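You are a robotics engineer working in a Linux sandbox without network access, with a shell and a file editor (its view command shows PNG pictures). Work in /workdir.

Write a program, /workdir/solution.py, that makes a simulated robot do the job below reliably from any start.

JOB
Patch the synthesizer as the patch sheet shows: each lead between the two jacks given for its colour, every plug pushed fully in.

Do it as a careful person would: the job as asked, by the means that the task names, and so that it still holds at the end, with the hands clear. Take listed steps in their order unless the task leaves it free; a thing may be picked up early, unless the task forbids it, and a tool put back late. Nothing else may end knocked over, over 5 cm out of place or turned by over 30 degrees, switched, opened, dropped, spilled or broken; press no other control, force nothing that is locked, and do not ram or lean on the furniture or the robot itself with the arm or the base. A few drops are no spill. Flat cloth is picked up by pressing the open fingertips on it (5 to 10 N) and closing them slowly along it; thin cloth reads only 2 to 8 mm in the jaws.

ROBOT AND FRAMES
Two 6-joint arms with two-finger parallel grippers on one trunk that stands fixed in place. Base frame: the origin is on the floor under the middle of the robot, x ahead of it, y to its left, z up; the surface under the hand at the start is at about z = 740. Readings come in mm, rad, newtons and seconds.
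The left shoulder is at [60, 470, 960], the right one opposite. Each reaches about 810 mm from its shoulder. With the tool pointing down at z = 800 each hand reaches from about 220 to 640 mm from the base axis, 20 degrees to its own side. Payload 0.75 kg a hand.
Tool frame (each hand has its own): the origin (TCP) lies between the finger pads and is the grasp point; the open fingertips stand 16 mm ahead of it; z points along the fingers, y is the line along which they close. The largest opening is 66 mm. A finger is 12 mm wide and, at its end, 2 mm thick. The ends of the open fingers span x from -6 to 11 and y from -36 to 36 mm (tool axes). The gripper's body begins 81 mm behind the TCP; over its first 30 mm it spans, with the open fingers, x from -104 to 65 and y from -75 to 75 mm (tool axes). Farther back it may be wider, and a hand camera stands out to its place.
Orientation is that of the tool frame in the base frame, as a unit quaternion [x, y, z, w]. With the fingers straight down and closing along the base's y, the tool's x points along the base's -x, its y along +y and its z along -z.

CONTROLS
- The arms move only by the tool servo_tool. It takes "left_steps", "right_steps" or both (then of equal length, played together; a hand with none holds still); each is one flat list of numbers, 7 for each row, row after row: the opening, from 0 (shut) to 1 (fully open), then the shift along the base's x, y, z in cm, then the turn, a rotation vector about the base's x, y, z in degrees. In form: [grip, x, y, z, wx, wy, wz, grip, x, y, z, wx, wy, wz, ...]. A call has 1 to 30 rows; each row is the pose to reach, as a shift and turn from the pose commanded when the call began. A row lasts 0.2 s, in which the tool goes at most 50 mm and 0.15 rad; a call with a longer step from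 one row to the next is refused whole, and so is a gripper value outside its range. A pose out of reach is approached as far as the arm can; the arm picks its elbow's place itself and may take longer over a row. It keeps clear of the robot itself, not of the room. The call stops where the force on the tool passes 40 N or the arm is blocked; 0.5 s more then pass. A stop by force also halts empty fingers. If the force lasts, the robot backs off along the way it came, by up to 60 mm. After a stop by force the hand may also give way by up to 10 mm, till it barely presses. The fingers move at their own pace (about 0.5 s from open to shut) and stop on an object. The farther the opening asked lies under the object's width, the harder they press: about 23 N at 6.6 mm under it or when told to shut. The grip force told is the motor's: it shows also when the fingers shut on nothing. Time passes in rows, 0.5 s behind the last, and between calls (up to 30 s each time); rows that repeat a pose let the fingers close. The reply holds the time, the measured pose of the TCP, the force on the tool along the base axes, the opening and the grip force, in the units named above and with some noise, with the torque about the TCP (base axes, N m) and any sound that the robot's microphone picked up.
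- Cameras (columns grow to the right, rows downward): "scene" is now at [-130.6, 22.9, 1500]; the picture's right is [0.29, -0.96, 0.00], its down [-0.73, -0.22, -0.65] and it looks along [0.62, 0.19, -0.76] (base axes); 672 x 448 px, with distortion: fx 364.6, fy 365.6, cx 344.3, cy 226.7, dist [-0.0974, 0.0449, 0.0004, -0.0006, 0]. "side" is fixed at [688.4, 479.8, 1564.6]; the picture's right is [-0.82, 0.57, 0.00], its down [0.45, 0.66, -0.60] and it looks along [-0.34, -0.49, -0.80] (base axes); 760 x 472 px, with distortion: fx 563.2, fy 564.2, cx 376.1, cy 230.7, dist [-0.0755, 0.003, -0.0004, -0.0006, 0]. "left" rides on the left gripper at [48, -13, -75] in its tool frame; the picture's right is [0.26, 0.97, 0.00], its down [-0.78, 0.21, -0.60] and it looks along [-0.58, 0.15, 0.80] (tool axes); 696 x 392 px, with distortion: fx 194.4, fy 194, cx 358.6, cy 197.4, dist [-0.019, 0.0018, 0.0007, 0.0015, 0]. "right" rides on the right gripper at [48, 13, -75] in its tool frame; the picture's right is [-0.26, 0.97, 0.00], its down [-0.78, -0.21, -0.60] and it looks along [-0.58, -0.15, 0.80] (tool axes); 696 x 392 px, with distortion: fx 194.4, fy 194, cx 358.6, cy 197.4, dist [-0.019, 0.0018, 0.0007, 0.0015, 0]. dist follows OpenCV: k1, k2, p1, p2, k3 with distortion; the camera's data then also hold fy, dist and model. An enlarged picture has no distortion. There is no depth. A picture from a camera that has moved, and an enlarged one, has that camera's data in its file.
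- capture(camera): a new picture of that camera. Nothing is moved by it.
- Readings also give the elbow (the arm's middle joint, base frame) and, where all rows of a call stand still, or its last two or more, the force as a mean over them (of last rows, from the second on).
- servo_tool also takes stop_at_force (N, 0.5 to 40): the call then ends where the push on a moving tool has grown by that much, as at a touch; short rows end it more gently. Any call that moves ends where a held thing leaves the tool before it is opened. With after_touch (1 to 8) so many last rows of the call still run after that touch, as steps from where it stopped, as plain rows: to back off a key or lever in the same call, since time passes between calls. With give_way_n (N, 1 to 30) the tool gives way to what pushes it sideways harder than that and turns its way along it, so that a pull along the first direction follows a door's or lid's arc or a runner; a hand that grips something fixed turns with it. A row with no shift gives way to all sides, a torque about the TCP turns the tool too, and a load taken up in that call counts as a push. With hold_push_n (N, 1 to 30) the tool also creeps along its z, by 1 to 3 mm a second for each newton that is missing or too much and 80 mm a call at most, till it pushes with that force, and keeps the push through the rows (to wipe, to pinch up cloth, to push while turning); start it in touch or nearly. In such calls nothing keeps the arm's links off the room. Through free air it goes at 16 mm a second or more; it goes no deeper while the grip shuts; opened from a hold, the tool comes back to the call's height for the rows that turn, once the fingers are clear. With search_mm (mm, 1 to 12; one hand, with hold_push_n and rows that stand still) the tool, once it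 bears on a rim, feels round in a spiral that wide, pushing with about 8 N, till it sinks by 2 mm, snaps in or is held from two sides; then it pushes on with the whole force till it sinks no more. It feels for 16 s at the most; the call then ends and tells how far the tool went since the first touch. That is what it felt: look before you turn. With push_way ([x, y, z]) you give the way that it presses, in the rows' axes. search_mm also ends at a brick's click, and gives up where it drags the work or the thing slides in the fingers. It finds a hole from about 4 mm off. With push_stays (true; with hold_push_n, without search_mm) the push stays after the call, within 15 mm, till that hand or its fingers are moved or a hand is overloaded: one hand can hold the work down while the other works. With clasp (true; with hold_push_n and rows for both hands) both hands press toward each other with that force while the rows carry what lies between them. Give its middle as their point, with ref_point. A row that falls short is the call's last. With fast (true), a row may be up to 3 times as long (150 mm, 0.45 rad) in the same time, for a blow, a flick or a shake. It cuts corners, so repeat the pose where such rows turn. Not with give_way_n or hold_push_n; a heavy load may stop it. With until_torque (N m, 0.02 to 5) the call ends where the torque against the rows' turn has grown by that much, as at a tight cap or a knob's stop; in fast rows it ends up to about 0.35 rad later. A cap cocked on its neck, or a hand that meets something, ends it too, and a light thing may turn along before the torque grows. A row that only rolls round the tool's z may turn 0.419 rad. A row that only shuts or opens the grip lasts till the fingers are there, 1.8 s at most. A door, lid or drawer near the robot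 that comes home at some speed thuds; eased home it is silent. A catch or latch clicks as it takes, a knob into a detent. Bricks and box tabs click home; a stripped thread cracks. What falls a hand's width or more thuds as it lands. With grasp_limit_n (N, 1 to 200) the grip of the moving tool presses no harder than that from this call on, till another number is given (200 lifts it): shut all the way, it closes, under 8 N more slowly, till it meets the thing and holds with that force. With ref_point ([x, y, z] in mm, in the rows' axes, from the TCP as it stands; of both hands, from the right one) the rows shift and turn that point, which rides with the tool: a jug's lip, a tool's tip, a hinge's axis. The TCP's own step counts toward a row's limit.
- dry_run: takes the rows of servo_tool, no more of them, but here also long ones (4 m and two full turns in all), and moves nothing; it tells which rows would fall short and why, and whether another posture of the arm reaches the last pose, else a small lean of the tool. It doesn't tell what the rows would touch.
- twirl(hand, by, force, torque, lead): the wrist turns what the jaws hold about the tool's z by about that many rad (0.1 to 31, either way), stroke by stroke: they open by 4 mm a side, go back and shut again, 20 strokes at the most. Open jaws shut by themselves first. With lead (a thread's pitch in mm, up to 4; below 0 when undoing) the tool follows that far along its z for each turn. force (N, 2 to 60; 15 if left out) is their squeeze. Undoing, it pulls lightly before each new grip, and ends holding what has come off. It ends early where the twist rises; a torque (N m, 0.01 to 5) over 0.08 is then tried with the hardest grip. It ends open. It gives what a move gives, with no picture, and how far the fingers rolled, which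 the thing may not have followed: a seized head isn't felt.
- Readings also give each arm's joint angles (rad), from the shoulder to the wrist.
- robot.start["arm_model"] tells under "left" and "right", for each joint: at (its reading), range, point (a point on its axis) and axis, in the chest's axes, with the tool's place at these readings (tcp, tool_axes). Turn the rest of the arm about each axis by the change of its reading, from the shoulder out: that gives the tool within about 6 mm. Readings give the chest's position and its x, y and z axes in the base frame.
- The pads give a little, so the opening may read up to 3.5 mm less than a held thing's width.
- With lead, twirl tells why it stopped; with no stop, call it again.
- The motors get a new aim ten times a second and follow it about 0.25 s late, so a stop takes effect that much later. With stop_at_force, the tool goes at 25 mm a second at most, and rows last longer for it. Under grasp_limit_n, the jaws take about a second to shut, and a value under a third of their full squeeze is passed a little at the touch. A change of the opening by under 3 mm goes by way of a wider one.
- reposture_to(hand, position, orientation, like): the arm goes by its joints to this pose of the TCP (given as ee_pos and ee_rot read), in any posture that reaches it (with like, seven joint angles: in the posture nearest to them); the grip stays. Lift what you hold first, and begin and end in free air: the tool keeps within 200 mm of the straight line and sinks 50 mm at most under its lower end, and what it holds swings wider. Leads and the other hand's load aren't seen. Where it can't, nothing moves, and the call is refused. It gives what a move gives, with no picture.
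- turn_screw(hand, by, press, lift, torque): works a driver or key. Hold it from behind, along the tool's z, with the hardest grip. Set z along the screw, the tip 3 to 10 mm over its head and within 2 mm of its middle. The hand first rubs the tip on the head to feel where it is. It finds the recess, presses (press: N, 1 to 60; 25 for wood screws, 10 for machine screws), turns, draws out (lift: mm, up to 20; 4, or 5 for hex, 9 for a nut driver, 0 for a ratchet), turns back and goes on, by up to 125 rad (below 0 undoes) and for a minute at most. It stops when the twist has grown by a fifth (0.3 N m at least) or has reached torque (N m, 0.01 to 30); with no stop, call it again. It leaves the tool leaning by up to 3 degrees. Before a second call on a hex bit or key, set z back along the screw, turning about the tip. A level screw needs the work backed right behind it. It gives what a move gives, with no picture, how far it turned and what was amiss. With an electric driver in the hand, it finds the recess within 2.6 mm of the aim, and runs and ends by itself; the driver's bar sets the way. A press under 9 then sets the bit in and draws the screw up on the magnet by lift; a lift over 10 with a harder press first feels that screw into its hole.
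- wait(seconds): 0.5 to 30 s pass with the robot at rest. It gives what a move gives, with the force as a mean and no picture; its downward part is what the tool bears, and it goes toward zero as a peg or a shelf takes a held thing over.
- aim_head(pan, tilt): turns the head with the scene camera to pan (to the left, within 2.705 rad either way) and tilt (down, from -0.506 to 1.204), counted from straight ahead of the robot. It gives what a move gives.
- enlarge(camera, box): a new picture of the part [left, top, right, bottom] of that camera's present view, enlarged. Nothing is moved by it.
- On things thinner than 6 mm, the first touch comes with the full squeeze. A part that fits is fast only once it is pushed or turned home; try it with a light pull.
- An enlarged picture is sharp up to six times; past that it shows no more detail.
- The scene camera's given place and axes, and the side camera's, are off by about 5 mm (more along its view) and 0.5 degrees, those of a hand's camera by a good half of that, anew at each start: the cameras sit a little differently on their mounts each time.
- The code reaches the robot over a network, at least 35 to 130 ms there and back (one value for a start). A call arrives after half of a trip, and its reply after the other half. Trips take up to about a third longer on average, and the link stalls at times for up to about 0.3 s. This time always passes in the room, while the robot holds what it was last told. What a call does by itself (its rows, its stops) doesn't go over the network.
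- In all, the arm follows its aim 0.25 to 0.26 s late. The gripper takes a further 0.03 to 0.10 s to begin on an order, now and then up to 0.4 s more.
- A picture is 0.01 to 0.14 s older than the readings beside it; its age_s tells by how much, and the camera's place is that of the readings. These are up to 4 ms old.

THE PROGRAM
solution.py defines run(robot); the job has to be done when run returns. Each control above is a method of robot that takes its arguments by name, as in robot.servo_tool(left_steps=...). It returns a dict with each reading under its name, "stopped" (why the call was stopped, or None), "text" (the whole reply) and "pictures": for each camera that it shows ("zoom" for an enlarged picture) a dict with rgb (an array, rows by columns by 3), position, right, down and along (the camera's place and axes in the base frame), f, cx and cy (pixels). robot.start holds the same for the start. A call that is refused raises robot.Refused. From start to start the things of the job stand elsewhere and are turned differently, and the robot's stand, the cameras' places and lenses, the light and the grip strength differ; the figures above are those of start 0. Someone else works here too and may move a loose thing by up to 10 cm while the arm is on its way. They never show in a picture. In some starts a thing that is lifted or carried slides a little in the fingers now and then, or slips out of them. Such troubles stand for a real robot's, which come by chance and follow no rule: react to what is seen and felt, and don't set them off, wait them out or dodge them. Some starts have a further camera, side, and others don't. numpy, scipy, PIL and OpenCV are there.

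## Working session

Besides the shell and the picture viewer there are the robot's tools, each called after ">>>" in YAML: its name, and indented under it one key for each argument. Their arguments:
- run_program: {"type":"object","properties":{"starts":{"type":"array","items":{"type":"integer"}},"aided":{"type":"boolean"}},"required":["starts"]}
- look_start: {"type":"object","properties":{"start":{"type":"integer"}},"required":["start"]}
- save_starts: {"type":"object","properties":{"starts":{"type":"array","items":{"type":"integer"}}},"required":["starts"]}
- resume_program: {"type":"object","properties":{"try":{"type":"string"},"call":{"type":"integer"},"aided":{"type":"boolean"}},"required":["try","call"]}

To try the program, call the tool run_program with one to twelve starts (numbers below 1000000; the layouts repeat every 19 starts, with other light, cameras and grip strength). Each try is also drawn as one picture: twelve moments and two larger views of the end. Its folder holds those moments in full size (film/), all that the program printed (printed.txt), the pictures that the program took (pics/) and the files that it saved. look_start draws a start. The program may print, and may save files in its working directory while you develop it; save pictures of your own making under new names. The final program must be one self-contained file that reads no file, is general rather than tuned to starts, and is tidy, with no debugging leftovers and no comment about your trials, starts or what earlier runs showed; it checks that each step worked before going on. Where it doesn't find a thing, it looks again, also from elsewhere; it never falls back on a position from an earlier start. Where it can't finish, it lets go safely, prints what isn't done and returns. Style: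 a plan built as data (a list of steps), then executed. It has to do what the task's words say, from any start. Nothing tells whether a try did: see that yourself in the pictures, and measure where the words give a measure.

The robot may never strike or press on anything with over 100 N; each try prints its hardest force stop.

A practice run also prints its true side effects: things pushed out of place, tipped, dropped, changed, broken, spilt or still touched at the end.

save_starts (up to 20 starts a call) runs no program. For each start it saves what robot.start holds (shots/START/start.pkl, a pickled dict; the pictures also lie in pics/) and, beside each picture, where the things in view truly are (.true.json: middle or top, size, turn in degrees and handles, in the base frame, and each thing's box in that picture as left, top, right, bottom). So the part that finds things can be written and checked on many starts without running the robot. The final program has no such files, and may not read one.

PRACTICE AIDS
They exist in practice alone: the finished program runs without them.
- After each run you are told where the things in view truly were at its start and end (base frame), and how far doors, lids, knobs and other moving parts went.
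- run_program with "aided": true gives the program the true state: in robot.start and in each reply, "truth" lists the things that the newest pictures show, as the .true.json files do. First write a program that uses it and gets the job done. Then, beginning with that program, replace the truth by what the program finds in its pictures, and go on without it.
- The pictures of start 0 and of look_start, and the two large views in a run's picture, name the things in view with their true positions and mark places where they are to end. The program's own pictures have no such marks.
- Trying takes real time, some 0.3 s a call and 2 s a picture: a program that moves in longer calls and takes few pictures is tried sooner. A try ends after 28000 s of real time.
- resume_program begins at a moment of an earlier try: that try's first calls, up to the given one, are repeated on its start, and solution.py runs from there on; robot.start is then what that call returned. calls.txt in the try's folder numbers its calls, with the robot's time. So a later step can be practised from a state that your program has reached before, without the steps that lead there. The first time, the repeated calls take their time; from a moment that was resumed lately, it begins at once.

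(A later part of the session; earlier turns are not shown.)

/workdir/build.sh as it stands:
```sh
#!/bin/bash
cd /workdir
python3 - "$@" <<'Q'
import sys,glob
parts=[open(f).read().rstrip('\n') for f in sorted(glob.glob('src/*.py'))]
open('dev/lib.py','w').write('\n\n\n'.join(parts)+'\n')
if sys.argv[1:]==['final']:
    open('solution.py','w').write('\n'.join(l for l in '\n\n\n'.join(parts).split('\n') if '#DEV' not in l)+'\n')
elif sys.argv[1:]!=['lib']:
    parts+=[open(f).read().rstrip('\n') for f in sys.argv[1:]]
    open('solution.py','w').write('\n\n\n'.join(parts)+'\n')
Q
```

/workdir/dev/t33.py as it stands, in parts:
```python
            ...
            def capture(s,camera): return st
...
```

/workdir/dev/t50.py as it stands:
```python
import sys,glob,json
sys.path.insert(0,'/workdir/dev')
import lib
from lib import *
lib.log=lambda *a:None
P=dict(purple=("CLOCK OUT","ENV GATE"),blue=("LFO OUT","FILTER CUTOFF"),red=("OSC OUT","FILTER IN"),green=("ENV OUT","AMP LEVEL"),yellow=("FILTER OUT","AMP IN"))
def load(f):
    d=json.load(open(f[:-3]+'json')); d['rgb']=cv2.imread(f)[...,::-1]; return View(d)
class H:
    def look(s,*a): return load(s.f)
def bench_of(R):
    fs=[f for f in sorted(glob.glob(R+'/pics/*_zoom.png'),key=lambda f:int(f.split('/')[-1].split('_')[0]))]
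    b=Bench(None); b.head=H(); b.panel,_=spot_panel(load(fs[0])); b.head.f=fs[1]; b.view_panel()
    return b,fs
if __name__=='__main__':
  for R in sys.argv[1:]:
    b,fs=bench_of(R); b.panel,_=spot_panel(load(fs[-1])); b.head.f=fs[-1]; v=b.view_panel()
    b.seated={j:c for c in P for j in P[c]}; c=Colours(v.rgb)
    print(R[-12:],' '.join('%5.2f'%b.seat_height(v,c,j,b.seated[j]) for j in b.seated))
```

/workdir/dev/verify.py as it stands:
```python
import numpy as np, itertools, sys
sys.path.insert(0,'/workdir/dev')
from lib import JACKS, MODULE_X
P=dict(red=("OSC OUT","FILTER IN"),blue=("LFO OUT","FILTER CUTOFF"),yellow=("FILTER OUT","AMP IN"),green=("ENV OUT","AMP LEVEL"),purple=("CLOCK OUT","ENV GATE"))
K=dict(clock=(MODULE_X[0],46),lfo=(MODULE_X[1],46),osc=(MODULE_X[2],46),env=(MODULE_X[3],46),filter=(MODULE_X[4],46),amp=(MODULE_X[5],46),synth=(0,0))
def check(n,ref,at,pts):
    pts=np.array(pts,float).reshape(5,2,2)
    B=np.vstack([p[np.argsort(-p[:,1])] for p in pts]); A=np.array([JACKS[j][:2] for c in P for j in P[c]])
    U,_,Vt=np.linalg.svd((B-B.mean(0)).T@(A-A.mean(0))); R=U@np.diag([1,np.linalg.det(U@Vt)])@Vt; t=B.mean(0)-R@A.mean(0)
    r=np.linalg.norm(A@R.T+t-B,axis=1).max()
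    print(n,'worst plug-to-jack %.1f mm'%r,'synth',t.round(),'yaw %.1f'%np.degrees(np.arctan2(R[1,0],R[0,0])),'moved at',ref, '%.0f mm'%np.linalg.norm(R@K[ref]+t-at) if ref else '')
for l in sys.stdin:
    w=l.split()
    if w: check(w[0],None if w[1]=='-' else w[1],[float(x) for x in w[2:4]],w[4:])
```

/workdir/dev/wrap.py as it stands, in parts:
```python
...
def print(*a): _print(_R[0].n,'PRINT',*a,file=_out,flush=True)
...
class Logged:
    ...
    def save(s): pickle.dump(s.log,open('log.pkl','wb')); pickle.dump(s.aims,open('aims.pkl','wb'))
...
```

```bash
cd /workdir && python3 dev/verify.py <<'E'
200 lfo 531 176 477 26 447 127 451 182 474 -2 438 15 472 -30 469 -58 442 71 481 82 456 238
201 amp 506 -41 426 127 465 29 465 1 426 182 427 15 465 -27 427 70 465 -55 426 238 465 85
202 amp 578 -91 465 56 522 -31 453 111 528 -59 488 -53 534 -86 476 1 540 -113 511 23 441 166
203 - 0 0 517 -13 543 -115 539 -143 524 42 503 -124 536 -171 532 -198 510 -69 532 98 550 -60
204 - 0 0 517 23 539 -80 535 -107 526 78 500 -88 531 -135 527 -163 509 -32 548 -24 534 134
205 clock 568 90 498 -28 544 -123 493 27 547 -150 549 -179 507 -140 551 -206 503 -84 488 83 539 -67
206 synth 540 -8 544 -78 506 20 506 76 543 -106 506 -92 543 -134 506 -36 543 -162 506 132 544 -22
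207 amp 523 -207 463 -31 490 -133 470 24 486 -161 450 -142 483 -188 457 -87 480 -216 496 -77 477 80
208 - 0 0 518 -23 548 -124 522 33 546 -152 509 -135 543 -180 514 -79 541 -207 527 89 552 -68
209 clock 539 197 465 81 509 -15 463 136 510 -43 471 -31 512 -71 468 25 513 -99 460 192 506 41
210 lfo 594 44 515 -15 556 -112 557 -139 514 41 557 -168 519 -127 517 -71 559 -195 555 -56 512 97
211 - 0 0 452 60 503 -32 507 -60 445 116 467 -51 511 -87 515 -115 460 5 437 171 496 24
E
python3 dev/t50.py runs/042_start2* 2>&1 | cut -c1-200
```

```text
200 worst plug-to-jack 0.6 mm synth [478.  96.] yaw -94.7 moved at lfo 0 mm
201 worst plug-to-jack 0.7 mm synth [461.  99.] yaw -89.7 moved at amp 1 mm
202 worst plug-to-jack 0.7 mm synth [504.  36.] yaw -77.9 moved at amp 0 mm
203 worst plug-to-jack 0.6 mm synth [548. -45.] yaw -97.3 moved at None 
204 worst plug-to-jack 0.7 mm synth [546. -10.] yaw -98.8 moved at None 
205 worst plug-to-jack 0.8 mm synth [534. -53.] yaw -85.1 moved at clock 0 mm
206 worst plug-to-jack 0.5 mm synth [540.  -8.] yaw -90.2 moved at synth 0 mm
207 worst plug-to-jack 0.5 mm synth [494. -63.] yaw -96.8 moved at amp 0 mm
208 worst plug-to-jack 0.6 mm synth [550. -54.] yaw -94.6 moved at None 
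209 worst plug-to-jack 0.7 mm synth [501.  55.] yaw -87.0 moved at clock 1 mm
210 worst plug-to-jack 0.9 mm synth [550. -42.] yaw -88.3 moved at lfo 1 mm
211 worst plug-to-jack 0.5 mm synth [490.  37.] yaw -82.2 moved at None 
042_start200  0.21 -0.57  0.42 -0.42  0.56 -0.71 -0.26 -0.60  0.13 -0.53
042_start201  0.18 -0.39  0.35 -0.38  0.30 -0.52  1.06  0.00  0.11  0.00
042_start202  0.49 -0.46  0.81 -0.66  0.00 -0.60  0.52 -0.40  0.75 -0.75
042_start203  0.32 -0.49  0.22 -0.59  0.49 -0.61  0.35 -0.81  0.34 -0.77
042_start204  0.34 -0.43  0.51 -0.01  0.26 -0.63  0.74 -0.49  0.35 -0.56
042_start205 -0.15 -0.60 -0.04 -0.67  0.15 -0.47  0.28 -0.44  0.24 -0.76
042_start206  0.02 -0.79 -0.08 -0.59  0.29 -0.55  1.19 -0.46  0.37 -0.49
042_start207  0.54 -0.54  0.49 -0.35  0.37 -0.64  0.63 -0.62  0.42 -0.60
042_start208  0.08 -0.63  0.28  0.00  0.76 -1.86  0.77 -0.63  0.61 -0.59
042_start209  0.30 -0.83  0.42 -0.78  0.59 -0.81  0.58 -0.76  0.39 -0.92
042_start210  0.09 -0.42  0.28 -0.71  0.45 -0.62 -0.09  0.05  0.19 -0.73
042_start211  0.18 -0.48  0.18 -0.61  0.44 -0.73  0.21 -0.22  0.12 -0.57
```

View /workdir/runs/042_start206/film.png

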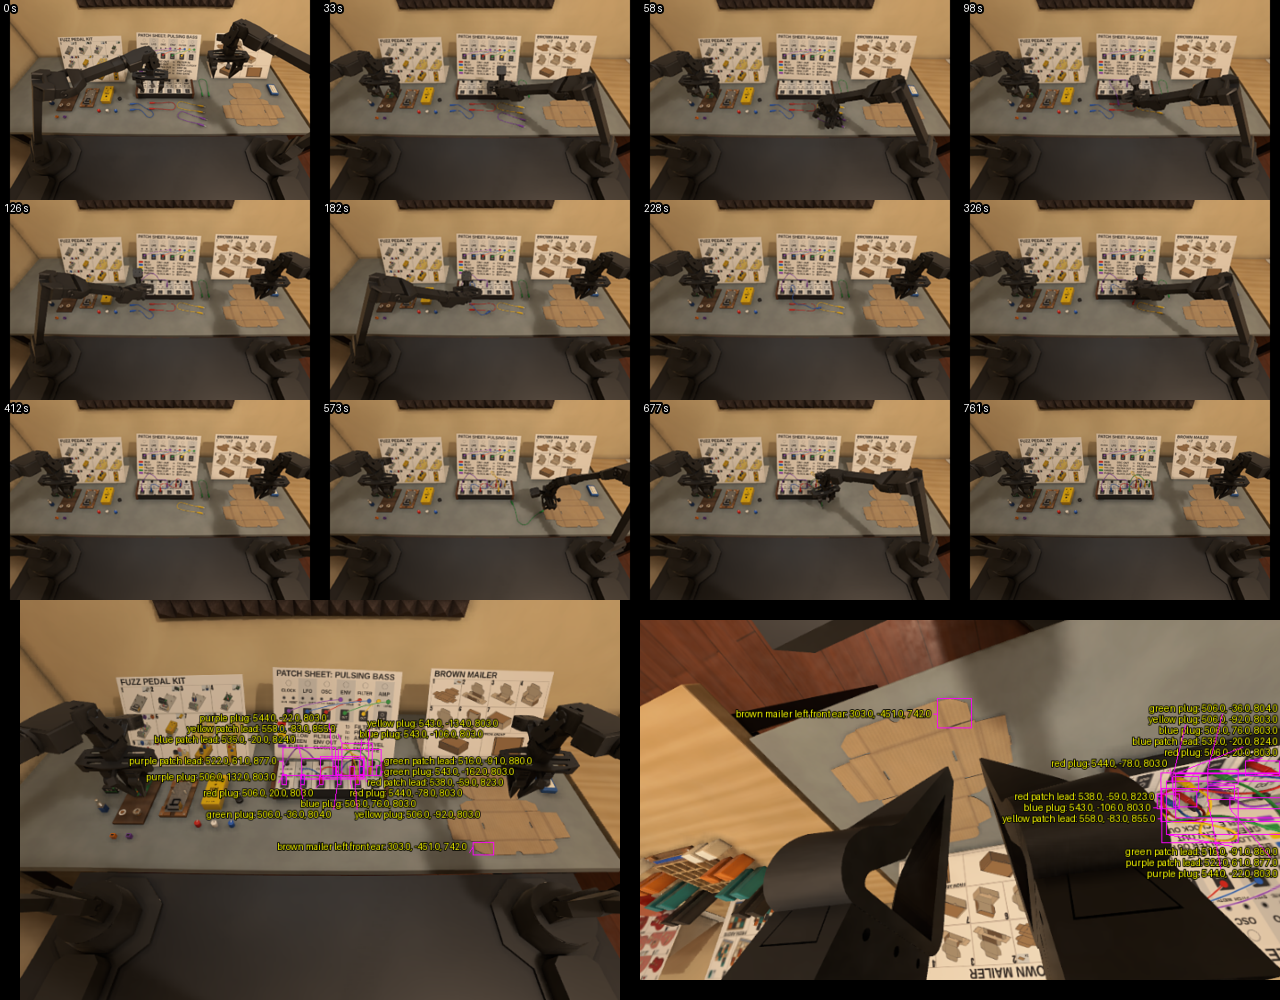

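```bash
cd /workdir && ls runs/042_start206/ runs/042_start206/pics | tail -20; tail -45 runs/042_start206/calls.txt | cut -c1-220; cat src/70_insert.py
```

```text
467_zoom.json
467_zoom.png
468_zoom.json
468_zoom.png
469_zoom.json
469_zoom.png
472_zoom.json
472_zoom.png
474_zoom.json
474_zoom.png
476_zoom.json
476_zoom.png
480_zoom.json
480_zoom.png
482_zoom.json
482_zoom.png
484_zoom.json
484_zoom.png
543_zoom.json
543_zoom.png
449 710.7 s servo_tool
450 711.7 s servo_tool
451 712.8 s servo_tool
452 713.8 s servo_tool
453 714.9 s servo_tool
454 715.9 s servo_tool
455 717.0 s servo_tool
456 718.0 s servo_tool
457 719.0 s servo_tool
458 720.0 s servo_tool
459 721.0 s servo_tool
460 722.2 s servo_tool
461 723.3 s servo_tool
462 724.7 s servo_tool
463 725.7 s servo_tool
464 726.8 s servo_tool
465 727.8 s servo_tool
466 729.0 s servo_tool
467 730.0 s servo_tool
468 731.0 s servo_tool
469 732.0 s servo_tool
470 733.3 s servo_tool
471 734.7 s servo_tool
472 735.8 s servo_tool
473 737.0 s servo_tool
474 738.1 s servo_tool
475 739.1 s servo_tool
476 740.1 s servo_tool
477 741.4 s servo_tool
478 742.4 s servo_tool
479 743.4 s servo_tool
480 744.4 s servo_tool
481 745.4 s servo_tool
482 746.5 s servo_tool
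483 747.5 s servo_tool
484 748.5 s servo_tool
485 750.6 s servo_tool
486 752.2 s servo_tool
487 753.2 s servo_tool
488 754.2 s servo_tool
489 755.2 s servo_tool
490 756.3 s servo_tool
491 757.3 s servo_tool
492 761.3 s servo_tool
493 761.4 s enlarge
# ---------------------------------------------------------------- plugging in

# The strokes with which the tip feels for the hole: from and to, the way the hand faces, and how far aside.
STROKES = [(0.5, 4.5, 0.0), (-3.5, 1.5, 0.0), (-2.0, 4.0, 1.1), (-2.0, 4.0, -1.1)]

# How the jack is swept clear of cables after each failed push: degrees from the way the hand faces, and how far.
SWEEPS = [(180, 46), (0, 36), (180, 66), (135, 51), (-135, 51), (180, 66)]


class Insertion:
    """Brings a held plug into a jack. Places are in the jack's axes: x the way the hand faces, z up."""

    def __init__(self, hand, bench, colour, jack, held, facing):
        self.hand, self.bench, self.colour, self.jack, self.held = hand, bench, colour, jack, held
        self.on_panel = jack_axes(jack, facing)
        self.frame = bench.panel @ self.on_panel

    def pose(self, tip):
        return self.frame @ upright(self.held, np.array(tip, float))

    def tip(self):
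        return self.frame.inv()(self.hand.pose(self.held.tip))

    def check_grip(self, sight=None):
        self.held = check_held(self.hand, self.colour, self.held, sight)
        if not fit_for_plugging(self.held, 23):
            raise Setback(f"the {self.colour} plug turned in the fingers")

    def sight(self, rough, zoom=2.0):
        """Sees the plug and the panel in one picture, which ties the jack to the arm's readings."""
        hand = self.hand
        sight = Sight(hand, self.colour, self.held.at(np.clip(USUAL_TILT - tilt_of(self.held), 0, PIN)), zoom)
        self.check_grip(sight)
        guess = self.on_panel @ self.frame.inv() @ hand.pose
        tool = hand.over_panel(sight.view, self.bench.picture, guess, rough)
        before = self.tip() #DEV
        if tool is None or np.linalg.norm(tool.t - guess.t) > 30:
            log(' lost', tool and tool.t - guess.t) #DEV
            return False
        self.frame = hand.pose @ tool.inv() @ self.on_panel
        log(' tip', before, '->', self.tip(), truth(self.colour)) #DEV
        return True

    def find_jack(self):
        for aside, zoom in ((0, 2.0), (0, 1.3), (12, 1.3), (-12, 1.3)):
            if aside:
                self.hand.move(self.pose(HOVER + [0, aside, 8]))
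            if self.sight(rough=True, zoom=zoom):
                return
        raise Setback("the hand's camera does not find the panel")

    def line_up(self):
        """Brings the tip close over the jack; higher where the camera would else graze the panel."""
        for _ in range(3):
            over = (7 + 1.7 * max(22 - tilt_of(self.held), 0)) * UP
            self.hand.move(self.pose(over))
            if self.sight(rough=False) and np.linalg.norm(self.tip() - over) < 4:
                return
        raise Setback(f"the {self.colour} plug does not come to rest over its jack")

    def press(self, tip, force):
        self.hand.press(self.pose(tip), self.held.tip, -force * self.frame.R[:, 2])
        log('  press', np.array(tip), force, '->', self.tip(), self.hand.force, self.hand.heard) #DEV
        if not self.hand.holds_plug():
            raise Setback(f"the {self.colour} plug slipped out of the fingers")

    def sinks(self):
        """Whether the pin goes on down where it is."""
        tip = self.tip()
        self.press([*tip[:2], -8], 2)
        return self.tip()[2] < max(min(tip[2] - 1.2, -3), -5)

    def stroke(self, start, end, aside):
        """Sets the tip on the panel and slides it forward. Returns whether it dropped into the jack."""
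        place = np.array([start, aside])
        for height in (3.0, 2.0):
            self.hand.move(self.pose([*place, height]))
            log('  lower', self.tip(), self.hand.force) #DEV
        self.press([*(1.5 * place - 0.5 * self.tip()[:2]), -2], 0.5)
        level, stride = 0.0, 1.5
        for _ in range(9):
            tip = self.tip()
            if tip[2] < level - 1.1:
                if self.sinks():
                    return True
                level = self.tip()[2]
            if tip[0] > end or stride > 4:
                break
            level = min(max(level, tip[2]), 0.6)
            self.press([tip[0] + stride, 1.5 * aside - 0.5 * tip[1], min(tip[2], level) - 0.2], 2.5)
            stride = 1.5 if self.tip()[0] > tip[0] + 0.5 else stride + 1
        return False

    def push(self):
        """Pushes harder and harder till the plug snaps. Returns whether it is home.

        One that snaps only under a hard push, and short of its depth, bears on a cable.
        """
        hand = self.hand
        middle = self.tip()[:2]
        for force in (7, 12, 16, 20, 24, 28):
            self.press([*middle, np.clip(self.tip()[2] - 2, -PIN - 1, -8)], force)
            if "snap" in hand.heard or self.tip()[2] > -4 or np.linalg.norm(self.tip()[:2] - middle) > 3:
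                break
        home = "snap" in hand.heard and (force < 20 or self.tip()[2] < 0.3 - PIN)
        log('PINCHED') if "snap" in hand.heard and not home else None #DEV
        if home:
            self.press([*middle, self.tip()[2] - 1], 10)
        hand.press(hand.pose, self.held.tip, -UP)
        return home

    def sweep(self, angle, length):
        """Draws the pin across the jack, as far as the hand has room, to take cables from under the plug."""
        poses = map(self.pose, np.outer(np.arange(-14, length + 1, 5), heading(np.radians(angle))))
        poses = [pose for pose in poses if awkwardness(self.hand, self.bench, [pose], RELEASE_OPENING) < np.inf]
        if poses:
            self.hand.move(poses[0].shifted(10 * UP), poses[0], poses[-1], poses[-1].shifted(9 * UP))
            log('  sweep', angle, len(poses), self.tip(), self.hand.force) #DEV

    def run(self):
        misses = 0
        self.find_jack()
        for sweep in SWEEPS:
            self.line_up()
            self.hand.heard = ""
            sunk = any(self.stroke(*stroke) for stroke in STROKES)
            if sunk and self.push():
                return
            self.hand.lift(10 - self.tip()[2])
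            misses += not sunk
            if misses == 2:
                break
            self.sweep(*sweep)
        raise Setback(f"the {self.colour} plug does not go into its jack")
```

```bash
cd /workdir && python3 -c "
from PIL import Image
im=Image.open('runs/042_start206/pics/543_zoom.png'); print(im.size)
im.resize((im.width*2,im.height*2),Image.LANCZOS).save('v/e206.png')"
```

```text
(672, 448)
```

View /workdir/v/e206.png

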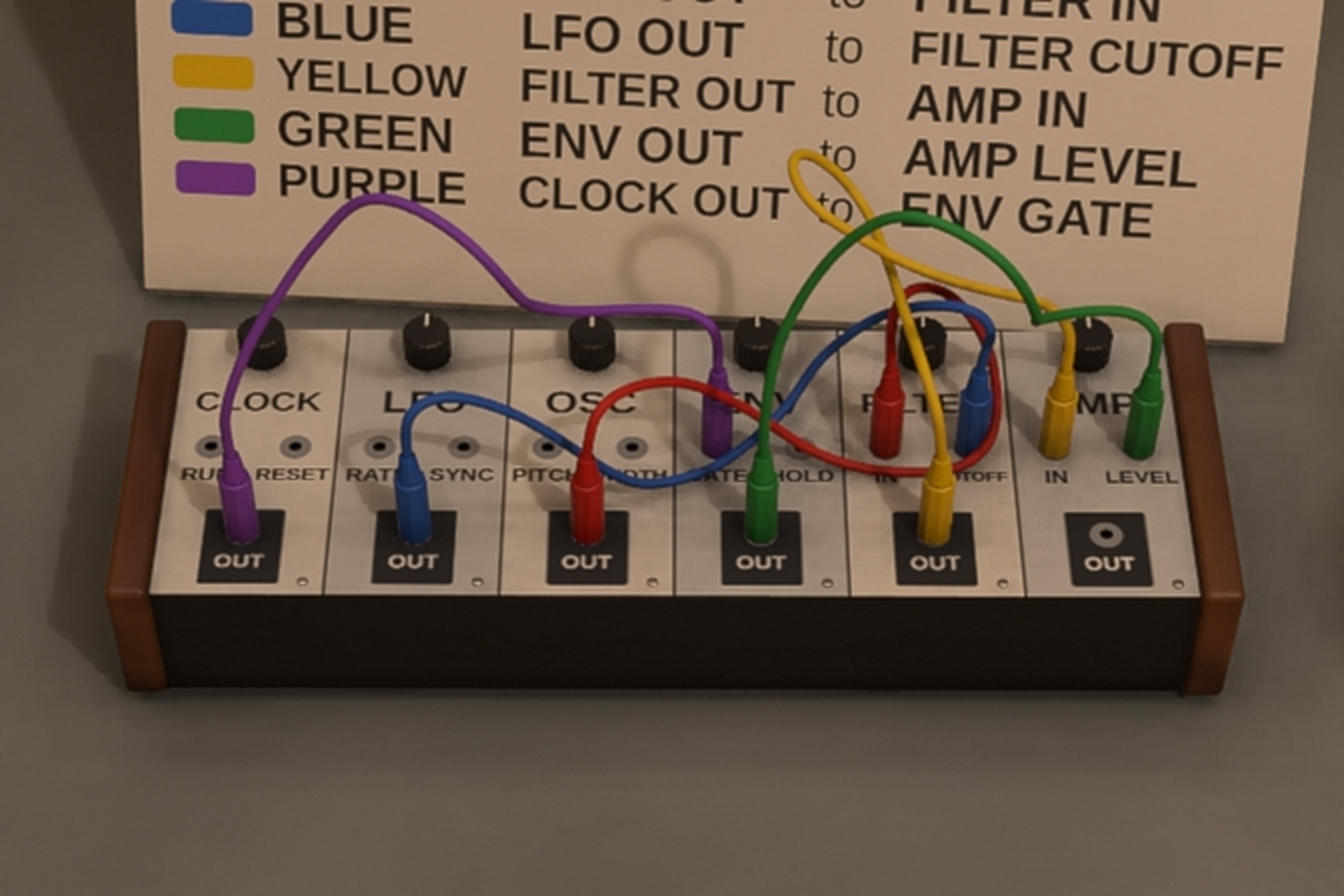

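```bash
cd /workdir && awk '{printf "%s:%s:%s ", $1,$2,substr($4,1,3)} END{print ""}' runs/042_start206/calls.txt | cut -d' ' -f330-500; cat src/50_hand.py; cat dev/resume2.py dev/body_letgo.py
```

```text
330:526.3:ser 331:527.3:ser 332:528.4:ser 333:529.4:ser 334:533.2:ser 335:533.3:enl 336:535.5:enl 337:536.4:enl 338:541.9:ser 339:542.0:enl 340:544.1:ser 341:544.2:enl 342:546.7:ser 343:546.8:enl 344:548.5:ser 345:549.9:ser 346:551.5:ser 347:551.6:enl 348:559.3:ser 349:564.5:ser 350:566.7:ser 351:568.2:ser 352:569.8:ser 353:570.8:ser 354:571.9:ser 355:572.9:ser 356:573.9:ser 357:574.9:ser 358:579.1:ser 359:579.2:enl 360:581.4:enl 361:582.2:enl 362:583.2:enl 363:591.1:ser 364:591.2:enl 365:593.4:ser 366:593.5:enl 367:595.9:ser 368:596.0:enl 369:597.7:ser 370:599.1:ser 371:600.8:ser 372:600.9:enl 373:607.2:ser 374:612.8:ser 375:612.9:enl 376:613.8:enl 377:616.0:enl 378:620.1:ser 379:620.2:enl 380:621.7:ser 381:622.8:ser 382:623.8:ser 383:624.8:ser 384:626.1:ser 385:627.2:ser 386:628.2:ser 387:629.2:ser 388:630.3:ser 389:631.3:ser 390:632.3:ser 391:633.4:ser 392:634.4:ser 393:635.8:ser 394:636.8:ser 395:638.1:ser 396:639.1:ser 397:640.1:ser 398:641.1:ser 399:642.1:ser 400:643.2:ser 401:644.2:ser 402:645.2:ser 403:646.2:ser 404:647.5:ser 405:648.5:ser 406:649.5:ser 407:650.6:ser 408:651.8:ser 409:652.8:ser 410:653.8:ser 411:655.7:ser 412:657.3:ser 413:658.3:ser 414:659.3:ser 415:660.4:ser 416:661.4:ser 417:662.4:ser 418:666.8:ser 419:666.9:enl 420:669.0:enl 421:669.9:enl 422:671.0:enl 423:676.6:ser 424:676.7:enl 425:678.8:ser 426:679.0:enl 427:681.2:ser 428:681.3:enl 429:683.4:ser 430:684.8:ser 431:686.4:ser 432:686.5:enl 433:690.1:ser 434:690.2:enl 435:695.9:ser 436:696.0:enl 437:697.6:ser 438:698.6:ser 439:699.6:ser 440:700.7:ser 441:701.9:ser 442:702.9:ser 443:703.9:ser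 444:704.9:ser 445:706.0:ser 446:707.0:ser 447:708.0:ser 448:709.4:ser 449:710.7:ser 450:711.7:ser 451:712.8:ser 452:713.8:ser 453:714.9:ser 454:715.9:ser 455:717.0:ser 456:718.0:ser 457:719.0:ser 458:720.0:ser 459:721.0:ser 460:722.2:ser 461:723.3:ser 462:724.7:ser 463:725.7:ser 464:726.8:ser 465:727.8:ser 466:729.0:ser 467:730.0:ser 468:731.0:ser 469:732.0:ser 470:733.3:ser 471:734.7:ser 472:735.8:ser 473:737.0:ser 474:738.1:ser 475:739.1:ser 476:740.1:ser 477:741.4:ser 478:742.4:ser 479:743.4:ser 480:744.4:ser 481:745.4:ser 482:746.5:ser 483:747.5:ser 484:748.5:ser 485:750.6:ser 486:752.2:ser 487:753.2:ser 488:754.2:ser 489:755.2:ser 490:756.3:ser 491:757.3:ser 492:761.3:ser 493:761.4:enl 
# ---------------------------------------------------------------- the hands

def enlarged(robot, camera, size, middle, zoom):
    """A new picture round a pixel of a camera's view."""
    extent = np.round(size / zoom)
    corner = np.clip(np.round(np.ravel(middle) - extent / 2), 0, size - extent)
    reply = robot.enlarge(camera=camera, box=[int(n) for n in (*corner, *(corner + extent))])
    return View(reply["pictures"]["zoom"])


def row_count(a, b, pace, turn):
    return int(max(np.linalg.norm(b.t - a.t) / pace, np.linalg.norm(rotvec(b.R @ a.R.T)) / turn)) + 1


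def rows_through(targets, pace, turn=0.12):
    """Poses along straight lines through the targets, without the first, at most pace mm and turn rad apart."""
    poses = []
    for a, b in zip(targets, targets[1:]):
        count = row_count(a, b, pace, turn)
        poses += [a.toward(b, (i + 1) / count) for i in range(count)]
    return poses


class Hand:
    """One arm with its gripper and camera.

    The robot is spoken to by the chain of its motors; all else goes by a calibrated one.
    A joint sticks until its aim leads it by its friction band, so the hand keeps
    track of where in that band each aim lies, and takes up the slack as it sets off.
    """

    def __init__(self, robot, name):
        self.robot, self.name = robot, name
        self.motors, self.chain = Chain(robot.start, name), Chain(robot.start, name)
        self.take(robot.start)
        self.aim, self.slack, self.offset = self.joints, np.zeros(6), np.zeros(6)
        self.aim_known = False
        self.heard = ""
        self.lens = View(robot.start["pictures"][name])
        self.mount = fit_mount(self.lens, self.pose.inv() @ self.lens.pose)
        self.grip = FULL_OPENING
        self.rest = Pose(axes(-UP, [-1, 0, 0]), [300, 420 if name == "left" else -420, TABLE_Z + 260])

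    def take(self, reply):
        """Takes in a reply's readings; the finer reading of the tool's place sharpens the joint angles."""
        self.reply = reply
        coarse = self.reading("joint angles")[self.chain.moving]
        read = Pose(Rotation.from_quat(self.reading("ee_rot")).as_matrix(), self.reading("ee_pos"))
        miss, J = self.motors.miss(coarse, read)
        self.joints = coarse + np.linalg.solve(J.T @ J + 100 ** 2 * np.eye(6), J.T @ miss)
        self.pose = self.chain.pose(self.joints)
        self.opening = float(self.reading("grip_width"))
        self.force = self.reading("force")

    def reading(self, what):
        return np.array(self.reply[f"{self.name}_{what}"], float)

    def send(self, aims):
        """Gives the joints these aims, one to a row."""
        command = self.motors.pose(self.aim)
        poses = rows_through([command, *map(self.motors.pose, aims)], 48, 0.145)
        for part in np.array_split(poses, -(-len(poses) // 30)):
            rows = [[self.grip / FULL_OPENING, *(pose.t - command.t) / 10, *np.degrees(rotvec(pose.R @ command.R.T))]
                    for pose in part]
            self.take(self.robot.servo_tool(**{f"{self.name}_steps": np.ravel(rows).tolist()}))
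            self.heard += str(self.reply.get("heard", ""))
            if self.reply["stopped"] or "out of reach" in self.reply["text"]:
                self.aim, self.aim_known = self.joints, False
                raise Setback(self.reply["stopped"] or f"the {self.name} hand fell short")
            command = part[-1]
        self.aim = aims[-1]
        self.robot.aims.append((self.robot.n, self.name, self.aim, self.joints, self.force, self.reading('ft_torque'))) #DEV

    def follow(self, path, strain=None):
        """Goes through joint angles: in free air, or against something with this strain in the joints."""
        start, aims = self.joints, []
        for before, joints in zip([start, *path], path):
            step = joints - before
            self.slack = self.slack + 0.8 * np.minimum(np.abs(step) / 0.002, 1) ** 2 * (np.sign(step) - self.slack)
            self.offset = self.offset * np.exp(-np.abs(step).max())
            sag, band = self.chain.friction(joints)
            aims.append(joints + sag + band * self.slack + self.offset + (0 if strain is None else strain))
        self.send(aims + aims[-1:])
        if strain is None and not self.touches():
            lead = self.aim - self.joints - sag
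            slid = (self.joints - start) * np.sign(step) > 0.1 * band + 0.0005
            self.slack = np.where(slid, np.sign(step), np.clip((lead - self.offset) / band, -1, 1))
            self.offset = np.clip(self.offset + 0.6 * (lead - band * self.slack - self.offset), -0.012, 0.012)

    def joints_at(self, pose, near=None):
        joints = self.chain.solve(pose, near)
        if joints is None or self.chain.room(joints) < 0:
            raise Setback(f"the {self.name} hand can't reach")
        return joints

    def move(self, *targets, pace=4.0, strain=None):
        """Goes in straight lines."""
        path = [self.joints]
        for pose in rows_through([self.pose, *targets], pace):
            path.append(self.joints_at(pose, path[-1]))
        self.follow(path[1:], strain)

    def travel(self, *targets, pace=35.0):
        """Goes by its joints, which is sure to stay within their limits."""
        path, before = [self.joints], self.pose
        for target in targets:
            joints = self.joints_at(target)
            count = max(row_count(before, target, pace, 0.12), int(np.abs(joints - path[-1]).max() / 0.2))
            path += list(np.linspace(path[-1], joints, count + 1)[1:])
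            before = target
        self.follow(path[1:])

    def press(self, target, point, force):
        """Goes to a pose, pushing with a force at a point of the tool."""
        self.move(target, strain=self.chain.strain(self.joints, point, force))

    def lift(self, height):
        """Goes straight up by a little, which makes a light pull; lets go if what it holds is fast."""
        start = self.pose
        self.move(start.shifted(height * UP), pace=7)
        log('  lift', round(self.pose.t[2] - start.t[2] - height, 1), self.force) #DEV
        if self.pose.t[2] < start.t[2] + height - 11:
            self.offset = np.zeros(6)
            self.move(start, strain=0)
            self.set_grip(RELEASE_OPENING)
            raise Setback(f"the plug in the {self.name} hand does not come up")

    def ease_off(self):
        """Takes the push off fingertips that bear hard on something."""
        if self.force[2] > 1.5 * TOUCH_FORCE:
            self.move(self.pose.shifted(0.5 * UP), strain=0)

    def draw_back(self, rise):
        """Backs off by steps. An end of the crossbar that a cable holds back is turned forward and down, to shed it."""
        back = -self.pose.R[:, 2]
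        path = [self.pose.shifted(by * back) for by in (6, 14, 24)] if self.aim_known else [self.pose]
        target, steps, turns = path[-1], 6, 3
        while steps:
            target = target.shifted(15 * back * [1, 1, 0] + rise / 6 * UP)
            self.travel(*map(self.raised, [*path, target]), pace=20)
            path, steps = [], steps - 1
            twist = self.reading("ft_torque") @ self.pose.R[:, 0]
            log('HOOKED', round(twist, 2), self.pose.t - target.t, self.force) if abs(twist) > 0.22 else None #DEV
            if abs(twist) > HOOKED_TORQUE and turns:
                target = self.pose.nudged(np.sign(twist) * np.array([0, 0, 0, 20, 0, -25]))
                path, steps, turns = [target], max(steps + 1, 4), turns - 1

    def set_grip(self, grip):
        self.grip = grip
        self.send([self.aim] * 3)

    def touches(self):
        return self.force[2] > TOUCH_FORCE

    def holds_plug(self):
        return abs(self.opening - HELD_OPENING) < HELD_SLACK

    def raised(self, pose, z=0.0):
        """The pose at least at a height, drawn in and turned toward the resting pose as far as the arm needs."""
        pose = pose.shifted(max(z - pose.t[2], 0) * UP)
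        inward = unit((self.chain.points[1] - self.chain.wrist(pose)) * [1, 1, 0])
        for drawn, turned in sorted(product(range(13), repeat=2), key=sum):
            easier = pose.toward(Pose(self.rest.R, pose.t), turned / 12).shifted(20 * drawn * inward)
            if self.chain.ease(easier) > 0.5:
                break
        return easier

    def at_rest(self):
        return np.linalg.norm(self.pose.t - self.rest.t) < 30

    def park(self):
        """Goes up and aside, out of the scene camera's view."""
        if not self.at_rest():
            self.travel(self.raised(self.pose, TABLE_Z + 190), self.rest, pace=45)
        if not self.aim_known:
            like = np.zeros(7)
            like[self.chain.moving] = self.aim = self.joints_at(self.rest)
            pose = self.motors.pose(self.aim)
            self.take(self.robot.reposture_to(hand=self.name, position=pose.t.tolist(), like=like.tolist(),
                                              orientation=Rotation.from_matrix(pose.R).as_quat().tolist()))
            self.offset, self.aim_known = np.zeros(6), True

    def look(self, point, zoom):
        """An enlarged picture round a point given in the tool's axes."""
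        return enlarged(self.robot, self.name, self.lens.size, self.lens.pixels(self.mount.inv()(point)), zoom)

    def over_panel(self, view, picture, tool, rough):
        """The tool's pose in the panel's axes, from a close or a rough guess of it; None if the panel doesn't show."""
        hidden = finger_mask(view, self.mount, self.opening, 0.4) | Colours(view.rgb).leads(margin=2)
        spread, reaches = np.array([8, 8, 8, 4, 4, 4.0]), (64, 20, 6, 3) if rough else (20, 6, 3)
        around, neighbours = product((0, -20, 20), (0, -25, 25), [0]), product((0, -56, 56), [0], [0])
        for shifts in (around, neighbours) if rough else ([0],):
            tool, agree = max((track_panel(view, tool.shifted(shift), self.mount, picture, spread, reaches, hidden)
                               for shift in shifts), key=lambda found: found[1])
        log(' agree', agree) #DEV
        return tool if agree >= 12 else None


class Sight:
    """What a hand's camera shows of a lead; plugs are given in the tool's axes."""

    def __init__(self, hand, colour, point, zoom):
        self.mount, self.view = hand.mount, hand.look(point, zoom)
        self.colours = Colours(self.view.rgb)
        self.cover = self.colours.cover(colour)
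        self.fingers = finger_mask(self.view, hand.mount, hand.opening, 0.4)
        self.hidden = self.fingers | self.colours.leads(but=colour)

    def fit(self, guess, spread):
        guess = guess.moved(self.mount.inv())
        return fit_plug(self.view, self.cover, guess, guess.middle, spread, self.hidden).moved(self.mount)

    def search(self, guess, doubt):
        """The plug that shows within doubt (mm) of a guess, or None."""
        expected = guess.moved(self.mount.inv())
        plugs = []
        for pixel, way in plug_shapes(self.cover, self.view.focal[0] / expected.middle[2], 3):
            for sense in (1, -1):
                ray, ways = slanted_ways(self.view, pixel, sense * way, (-30, 0, 30))
                middle = ray * np.linalg.norm(expected.middle)
                if np.linalg.norm(middle - expected.middle) < doubt + 10:
                    plugs += [self.fit(Plug(middle + w * BODY / 2, w).moved(self.mount), [doubt / 2, 8, 8, 15, 12])
                              for w in ways if w @ expected.way > 0.3]

        def unlikeness(plug):
            aside = np.linalg.norm(np.cross(plug.middle - guess.middle, unit(plug.middle - self.mount.t)))
            return plug.misfit + angle_between(plug.way, guess.way) / 300 + aside / (3 * doubt)

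        log('   search', [(round(p.misfit, 2), int(angle_between(p.way, guess.way)), int(np.linalg.norm(p.middle - guess.middle))) for p in plugs]) #DEV
        return min((plug for plug in plugs if plug.misfit < 0.7), key=unlikeness, default=None)

    def plug(self, guess):
        """The plug that is expected close to a guess, or None."""
        plug = self.fit(guess, [4, 4, 4, 6, 6])
        if plug.misfit < 0.35:
            return plug
        plugs = [found for found in (plug, self.search(guess, 20)) if found and found.misfit < 0.7]
        return min(plugs, key=lambda found: found.misfit, default=None)

    def tempered(self, seen, guess, trust=1.0):
        """A seen plug whose distance and slant, which show poorly, are drawn toward those of a guess."""
        ray = unit(seen.middle - self.mount.t)
        doubt = 1 - trust * np.interp(seen.misfit, [0.13, 0.4], [0.9, 0.25])
        slant = (seen.way + doubt * (guess.way - seen.way)) @ ray
        way = unit(seen.way - ray * (seen.way @ ray)) * np.sqrt(1 - slant ** 2) + slant * ray
        middle = seen.middle + doubt * ray * ((guess.middle - seen.middle) @ ray)
        return Plug(middle + way * BODY / 2, way, seen.misfit)
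# usage: python3 dev/resume2.py 034_start152 NSEATED BODYFILE [cap]  (for runs of the final build)
import sys,pickle,base64,zlib,subprocess,os
sys.path.insert(0,'dev')
from t50 import *
R='runs/'+sys.argv[1]; b,fs=bench_of(R); cap=int(sys.argv[4]) if len(sys.argv)>4 else 620
s=pickle.load(open(f"shots/{R.split('start')[1]}/start.pkl",'rb'))
for k,p in s['pictures'].items(): p['rgb']=cv2.imencode('.jpg',p['rgb'],[1,96])[1].tobytes()
st=dict(start=s,picture=b.picture.astype(np.float16),seated=sys.argv[2].split(','))
blob=base64.b85encode(zlib.compress(pickle.dumps(st))).decode()
open('dev/state_blob.py','w').write(f'''import base64,zlib
CAP={cap}
_ST=pickle.loads(zlib.decompress(base64.b85decode("""{blob}""")))
for _p in _ST['start']['pictures'].values(): _p['rgb']=cv2.imdecode(np.frombuffer(_p['rgb'],np.uint8),1)
def _run(robot):
    global snap
    now=robot.wait(seconds=0.5); robot.start=_ST['start']; p=Patcher(robot); b=p.bench
    patch={{'red':('OSC OUT','FILTER IN'),'blue':('LFO OUT','FILTER CUTOFF'),'yellow':('FILTER OUT','AMP IN'),'green':('ENV OUT','AMP LEVEL'),'purple':('ENV GATE','CLOCK OUT')}}
    for h in p.hands:
        h.take(now); h.aim,h.grip=h.joints+h.chain.friction(h.joints)[0],RELEASE_OPENING
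    b.picture=_ST['picture'].astype(np.float32); b.head=Eye(robot,'scene'); b.panel=Pose(np.array({b.panel.R.tolist()}),{b.panel.t.tolist()})
    b.view_panel() or b.find_panel()
    b.seated={{j:c for c in patch for j in patch[c] if j in _ST['seated'] or c in _ST['seated']}}
    plan=make_plan(patch)
    def snap(): b.head.look(b.panel([0,-80,0]),420)
'''+''.join('    '+l for l in open(sys.argv[3])))
subprocess.run(['./build.sh','dev/wrap.py','dev/state_blob.py'])
h=min(p.hands,key=lambda h:h.pose.t[2]); h.aim_known=True; t0=b.panel.t; p.let_go(h); b.view_panel() or b.find_panel(); log('MOVED',b.panel.t-t0)
```

```bash
cd /workdir && cat > solution.py <<'E'
def run(robot):
    s=robot.start
    print({k:s[k] for k in s if k in ('right_ee_pos','right_force','heard','right_grip_width','left_grip_width')})
    r=robot.capture(camera='right')
    print([ (t.get('middle')) for t in r.get('truth',[]) if 'green plug' in str(t)])
E
```

```text
(no output)
```

>>> resume_program:
  try: "042_start206"
  call: 484
  aided: true

```text
start 206: the program ran to its end; ended at 749 s after 1 calls; force stops 0; side effects: sy green a is still touched; picture: runs/043_start206/film.png
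truly, at the start (base frame, mm): red patch lead middle [421.0, -15.0, 742.0]; red plug middle [398.0, 76.0, 745.0], turned 1.0 degrees; red plug middle [442.0, 76.0, 745.0], turned 1.0 degrees; blue patch lead middle [387.0, 112.0, 742.0]; blue plug middle [390.0, 191.0, 745.0], turned 8.0 degrees; blue plug middle [434.0, 197.0, 745.0], turned 8.0 degrees; yellow patch lead middle [420.0, -139.0, 742.0]; yellow plug middle [418.0, -233.0, 745.0], turned 165.0 degrees; yellow plug middle [375.0, -222.0, 745.0], turned 165.0 degrees; green patch lead middle [599.0, -273.0, 742.0]; green plug middle [507.0, -294.0, 745.0], turned 89.0 degrees; green plug middle [507.0, -250.0, 745.0], turned 89.0 degrees; purple patch lead middle [341.0, -139.0, 742.0]; purple plug middle [328.0, -232.0, 745.0], turned 159.0 degrees; purple plug middle [287.0, -216.0, 745.0], turned 159.0 degrees; synthesizer middle [540.0, -8.0, 767.0], turned -90.0 degrees
truly, at the end (base frame, mm): red patch lead middle [538.0, -59.0, 823.0]; red plug middle [544.0, -78.0, 803.0], turned 92.0 degrees; red plug middle [506.0, 20.0, 803.0], turned 4.0 degrees; blue patch lead middle [535.0, -20.0, 824.0]; blue plug middle [506.0, 76.0, 803.0], turned 83.0 degrees; blue plug middle [543.0, -106.0, 803.0], turned 68.0 degrees; yellow patch lead middle [558.0, -83.0, 855.0]; yellow plug middle [506.0, -92.0, 803.0], turned -172.0 degrees; yellow plug middle [543.0, -134.0, 803.0], turned 97.0 degrees; green patch lead middle [522.0, -90.0, 881.0]; green plug middle [508.0, -35.0, 803.0], turned -111.0 degrees; green plug middle [543.0, -162.0, 803.0], turned 109.0 degrees; purple patch lead middle [522.0, 61.0, 877.0]; purple plug middle [506.0, 132.0, 803.0], turned -133.0 degrees; purple plug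 middle [544.0, -22.0, 803.0], turned 115.0 degrees; synthesizer middle [540.0, -8.0, 767.0], turned -90.0 degrees
truly, parts that move: brown mailer left front ear turns from 90 (shut) to 0 (open) degrees: -0 at the start, -0 to -0 on the way, -0 at the end; lfo knob turns from 0 (shut) to 270 (open) degrees: 135 at the start, 135 to 135 on the way, 135 at the end; filter knob turns from 0 (shut) to 270 (open) degrees: 135 at the start, 135 to 135 on the way, 135 at the end; brown mailer left inner wall turns from 90 (shut) to 0 (open) degrees: 0 at the start, 0 to 0 on the way, -0 at the end; envelope knob turns from 0 (shut) to 270 (open) degrees: 135 at the start, 135 to 135 on the way, 135 at the end; clock knob turns from 0 (shut) to 270 (open) degrees: 135 at the start, 135 to 135 on the way, 135 at the end; amp knob turns from 0 (shut) to 270 (open) degrees: 135 at the start, 135 to 135 on the way, 135 at the end
{'left_grip_width': 18.3, 'right_ee_pos': [495.7, -29.8, 817.9], 'right_force': [-8.8, -8.3, 8.6], 'right_grip_width': 9.6}
[None, None]
```

```bash
cd /workdir && ./build.sh final && cmp solution.py src_042/solution_final.txt && echo same; awk '{printf "%s:%s:%s ", $1,$2,substr($4,1,3)} END{print ""}' runs/042_start202/calls.txt | cut -d' ' -f150-330; grep -n -i "repost\|block" runs/042_start202/calls.txt | head
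```

```text
same
150:231.9:enl 151:234.0:ser 152:234.1:enl 153:235.7:ser 154:237.1:ser 155:238.6:ser 156:238.7:enl 157:242.1:ser 158:242.2:enl 159:247.6:ser 160:247.7:enl 161:249.2:ser 162:250.2:ser 163:251.3:ser 164:252.5:ser 165:253.5:ser 166:254.4:ser 167:255.4:ser 168:256.4:ser 169:257.3:ser 170:258.5:ser 171:260.1:ser 172:261.0:ser 173:262.0:ser 174:263.0:ser 175:263.9:ser 176:264.9:ser 177:268.9:ser 178:268.9:enl 179:270.8:enl 180:271.6:enl 181:278.3:ser 182:278.3:enl 183:280.4:ser 184:280.4:enl 185:282.9:ser 186:282.9:enl 187:284.5:ser 188:285.9:ser 189:287.4:ser 190:287.5:enl 191:293.6:ser 192:298.1:ser 193:300.5:ser 194:301.5:ser 195:302.9:ser 196:304.4:ser 197:305.4:ser 198:306.4:ser 199:307.3:ser 200:308.3:ser 201:309.3:ser 202:313.0:ser 203:313.1:enl 204:315.1:enl 205:315.9:enl 206:322.3:ser 207:322.4:enl 208:324.5:ser 209:324.6:enl 210:326.6:ser 211:326.6:enl 212:328.2:ser 213:329.6:ser 214:331.2:ser 215:331.2:enl 216:336.8:ser 217:342.0:ser 218:342.0:enl 219:342.8:enl 220:343.8:enl 221:344.6:enl 222:346.3:cap 223:346.4:enl 224:346.9:enl 225:348.8:enl 226:353.5:ser 227:357.7:ser 228:357.8:enl 229:358.6:enl 230:360.4:enl 231:366.7:ser 232:366.7:enl 233:368.5:ser 234:369.5:ser 235:370.7:ser 236:371.8:ser 237:373.0:ser 238:374.0:ser 239:374.9:ser 240:375.9:ser 241:376.9:ser 242:377.8:ser 243:379.0:ser 244:380.6:ser 245:386.6:ser 246:389.8:ser 247:389.8:enl 248:391.4:ser 249:392.3:ser 250:393.3:ser 251:394.5:ser 252:395.4:ser 253:396.4:ser 254:397.4:ser 255:398.3:ser 256:399.3:ser 257:400.3:ser 258:401.4:ser 259:403.0:ser 260:408.4:ser 261:411.0:ser 262:411.1:enl 263:412.8:ser 264:413.8:ser 265:414.8:ser 266:415.9:ser 267:416.9:ser 268:418.1:ser 269:419.0:ser 270:420.0:ser 271:421.0:ser 272:421.9:ser 273:422.9:ser 274:423.9:ser 275:425.0:ser 276:426.6:ser 277:430.4:ser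 278:434.0:ser 279:438.2:ser 280:438.2:enl 281:439.8:ser 282:440.8:ser 283:442.0:ser 284:443.1:ser 285:444.1:ser 286:445.1:ser 287:446.0:ser 288:447.1:ser 289:448.1:ser 290:449.0:ser 291:450.2:ser 292:451.8:ser 293:458.0:ser 294:461.4:ser 295:461.4:enl 296:463.2:ser 297:464.2:ser 298:465.3:ser 299:466.5:ser 300:467.5:ser 301:468.4:ser 302:469.4:ser 303:470.4:ser 304:471.3:ser 305:472.3:ser 306:473.5:ser 307:475.0:ser 308:481.2:ser 309:484.6:ser 310:484.7:enl 311:486.5:ser 312:487.4:ser 313:488.4:ser 314:489.4:ser 315:490.3:ser 316:491.5:ser 317:492.5:ser 318:493.4:ser 319:494.4:ser 320:495.4:ser 321:496.3:ser 322:497.3:ser 323:498.8:ser 324:500.4:ser 325:501.4:ser 326:502.4:ser 327:503.3:ser 328:504.3:ser 329:505.3:ser 330:509.6:ser
2:2 3.3 s reposture_to
4:4 6.7 s reposture_to
356:356 550.5 s reposture_to
```

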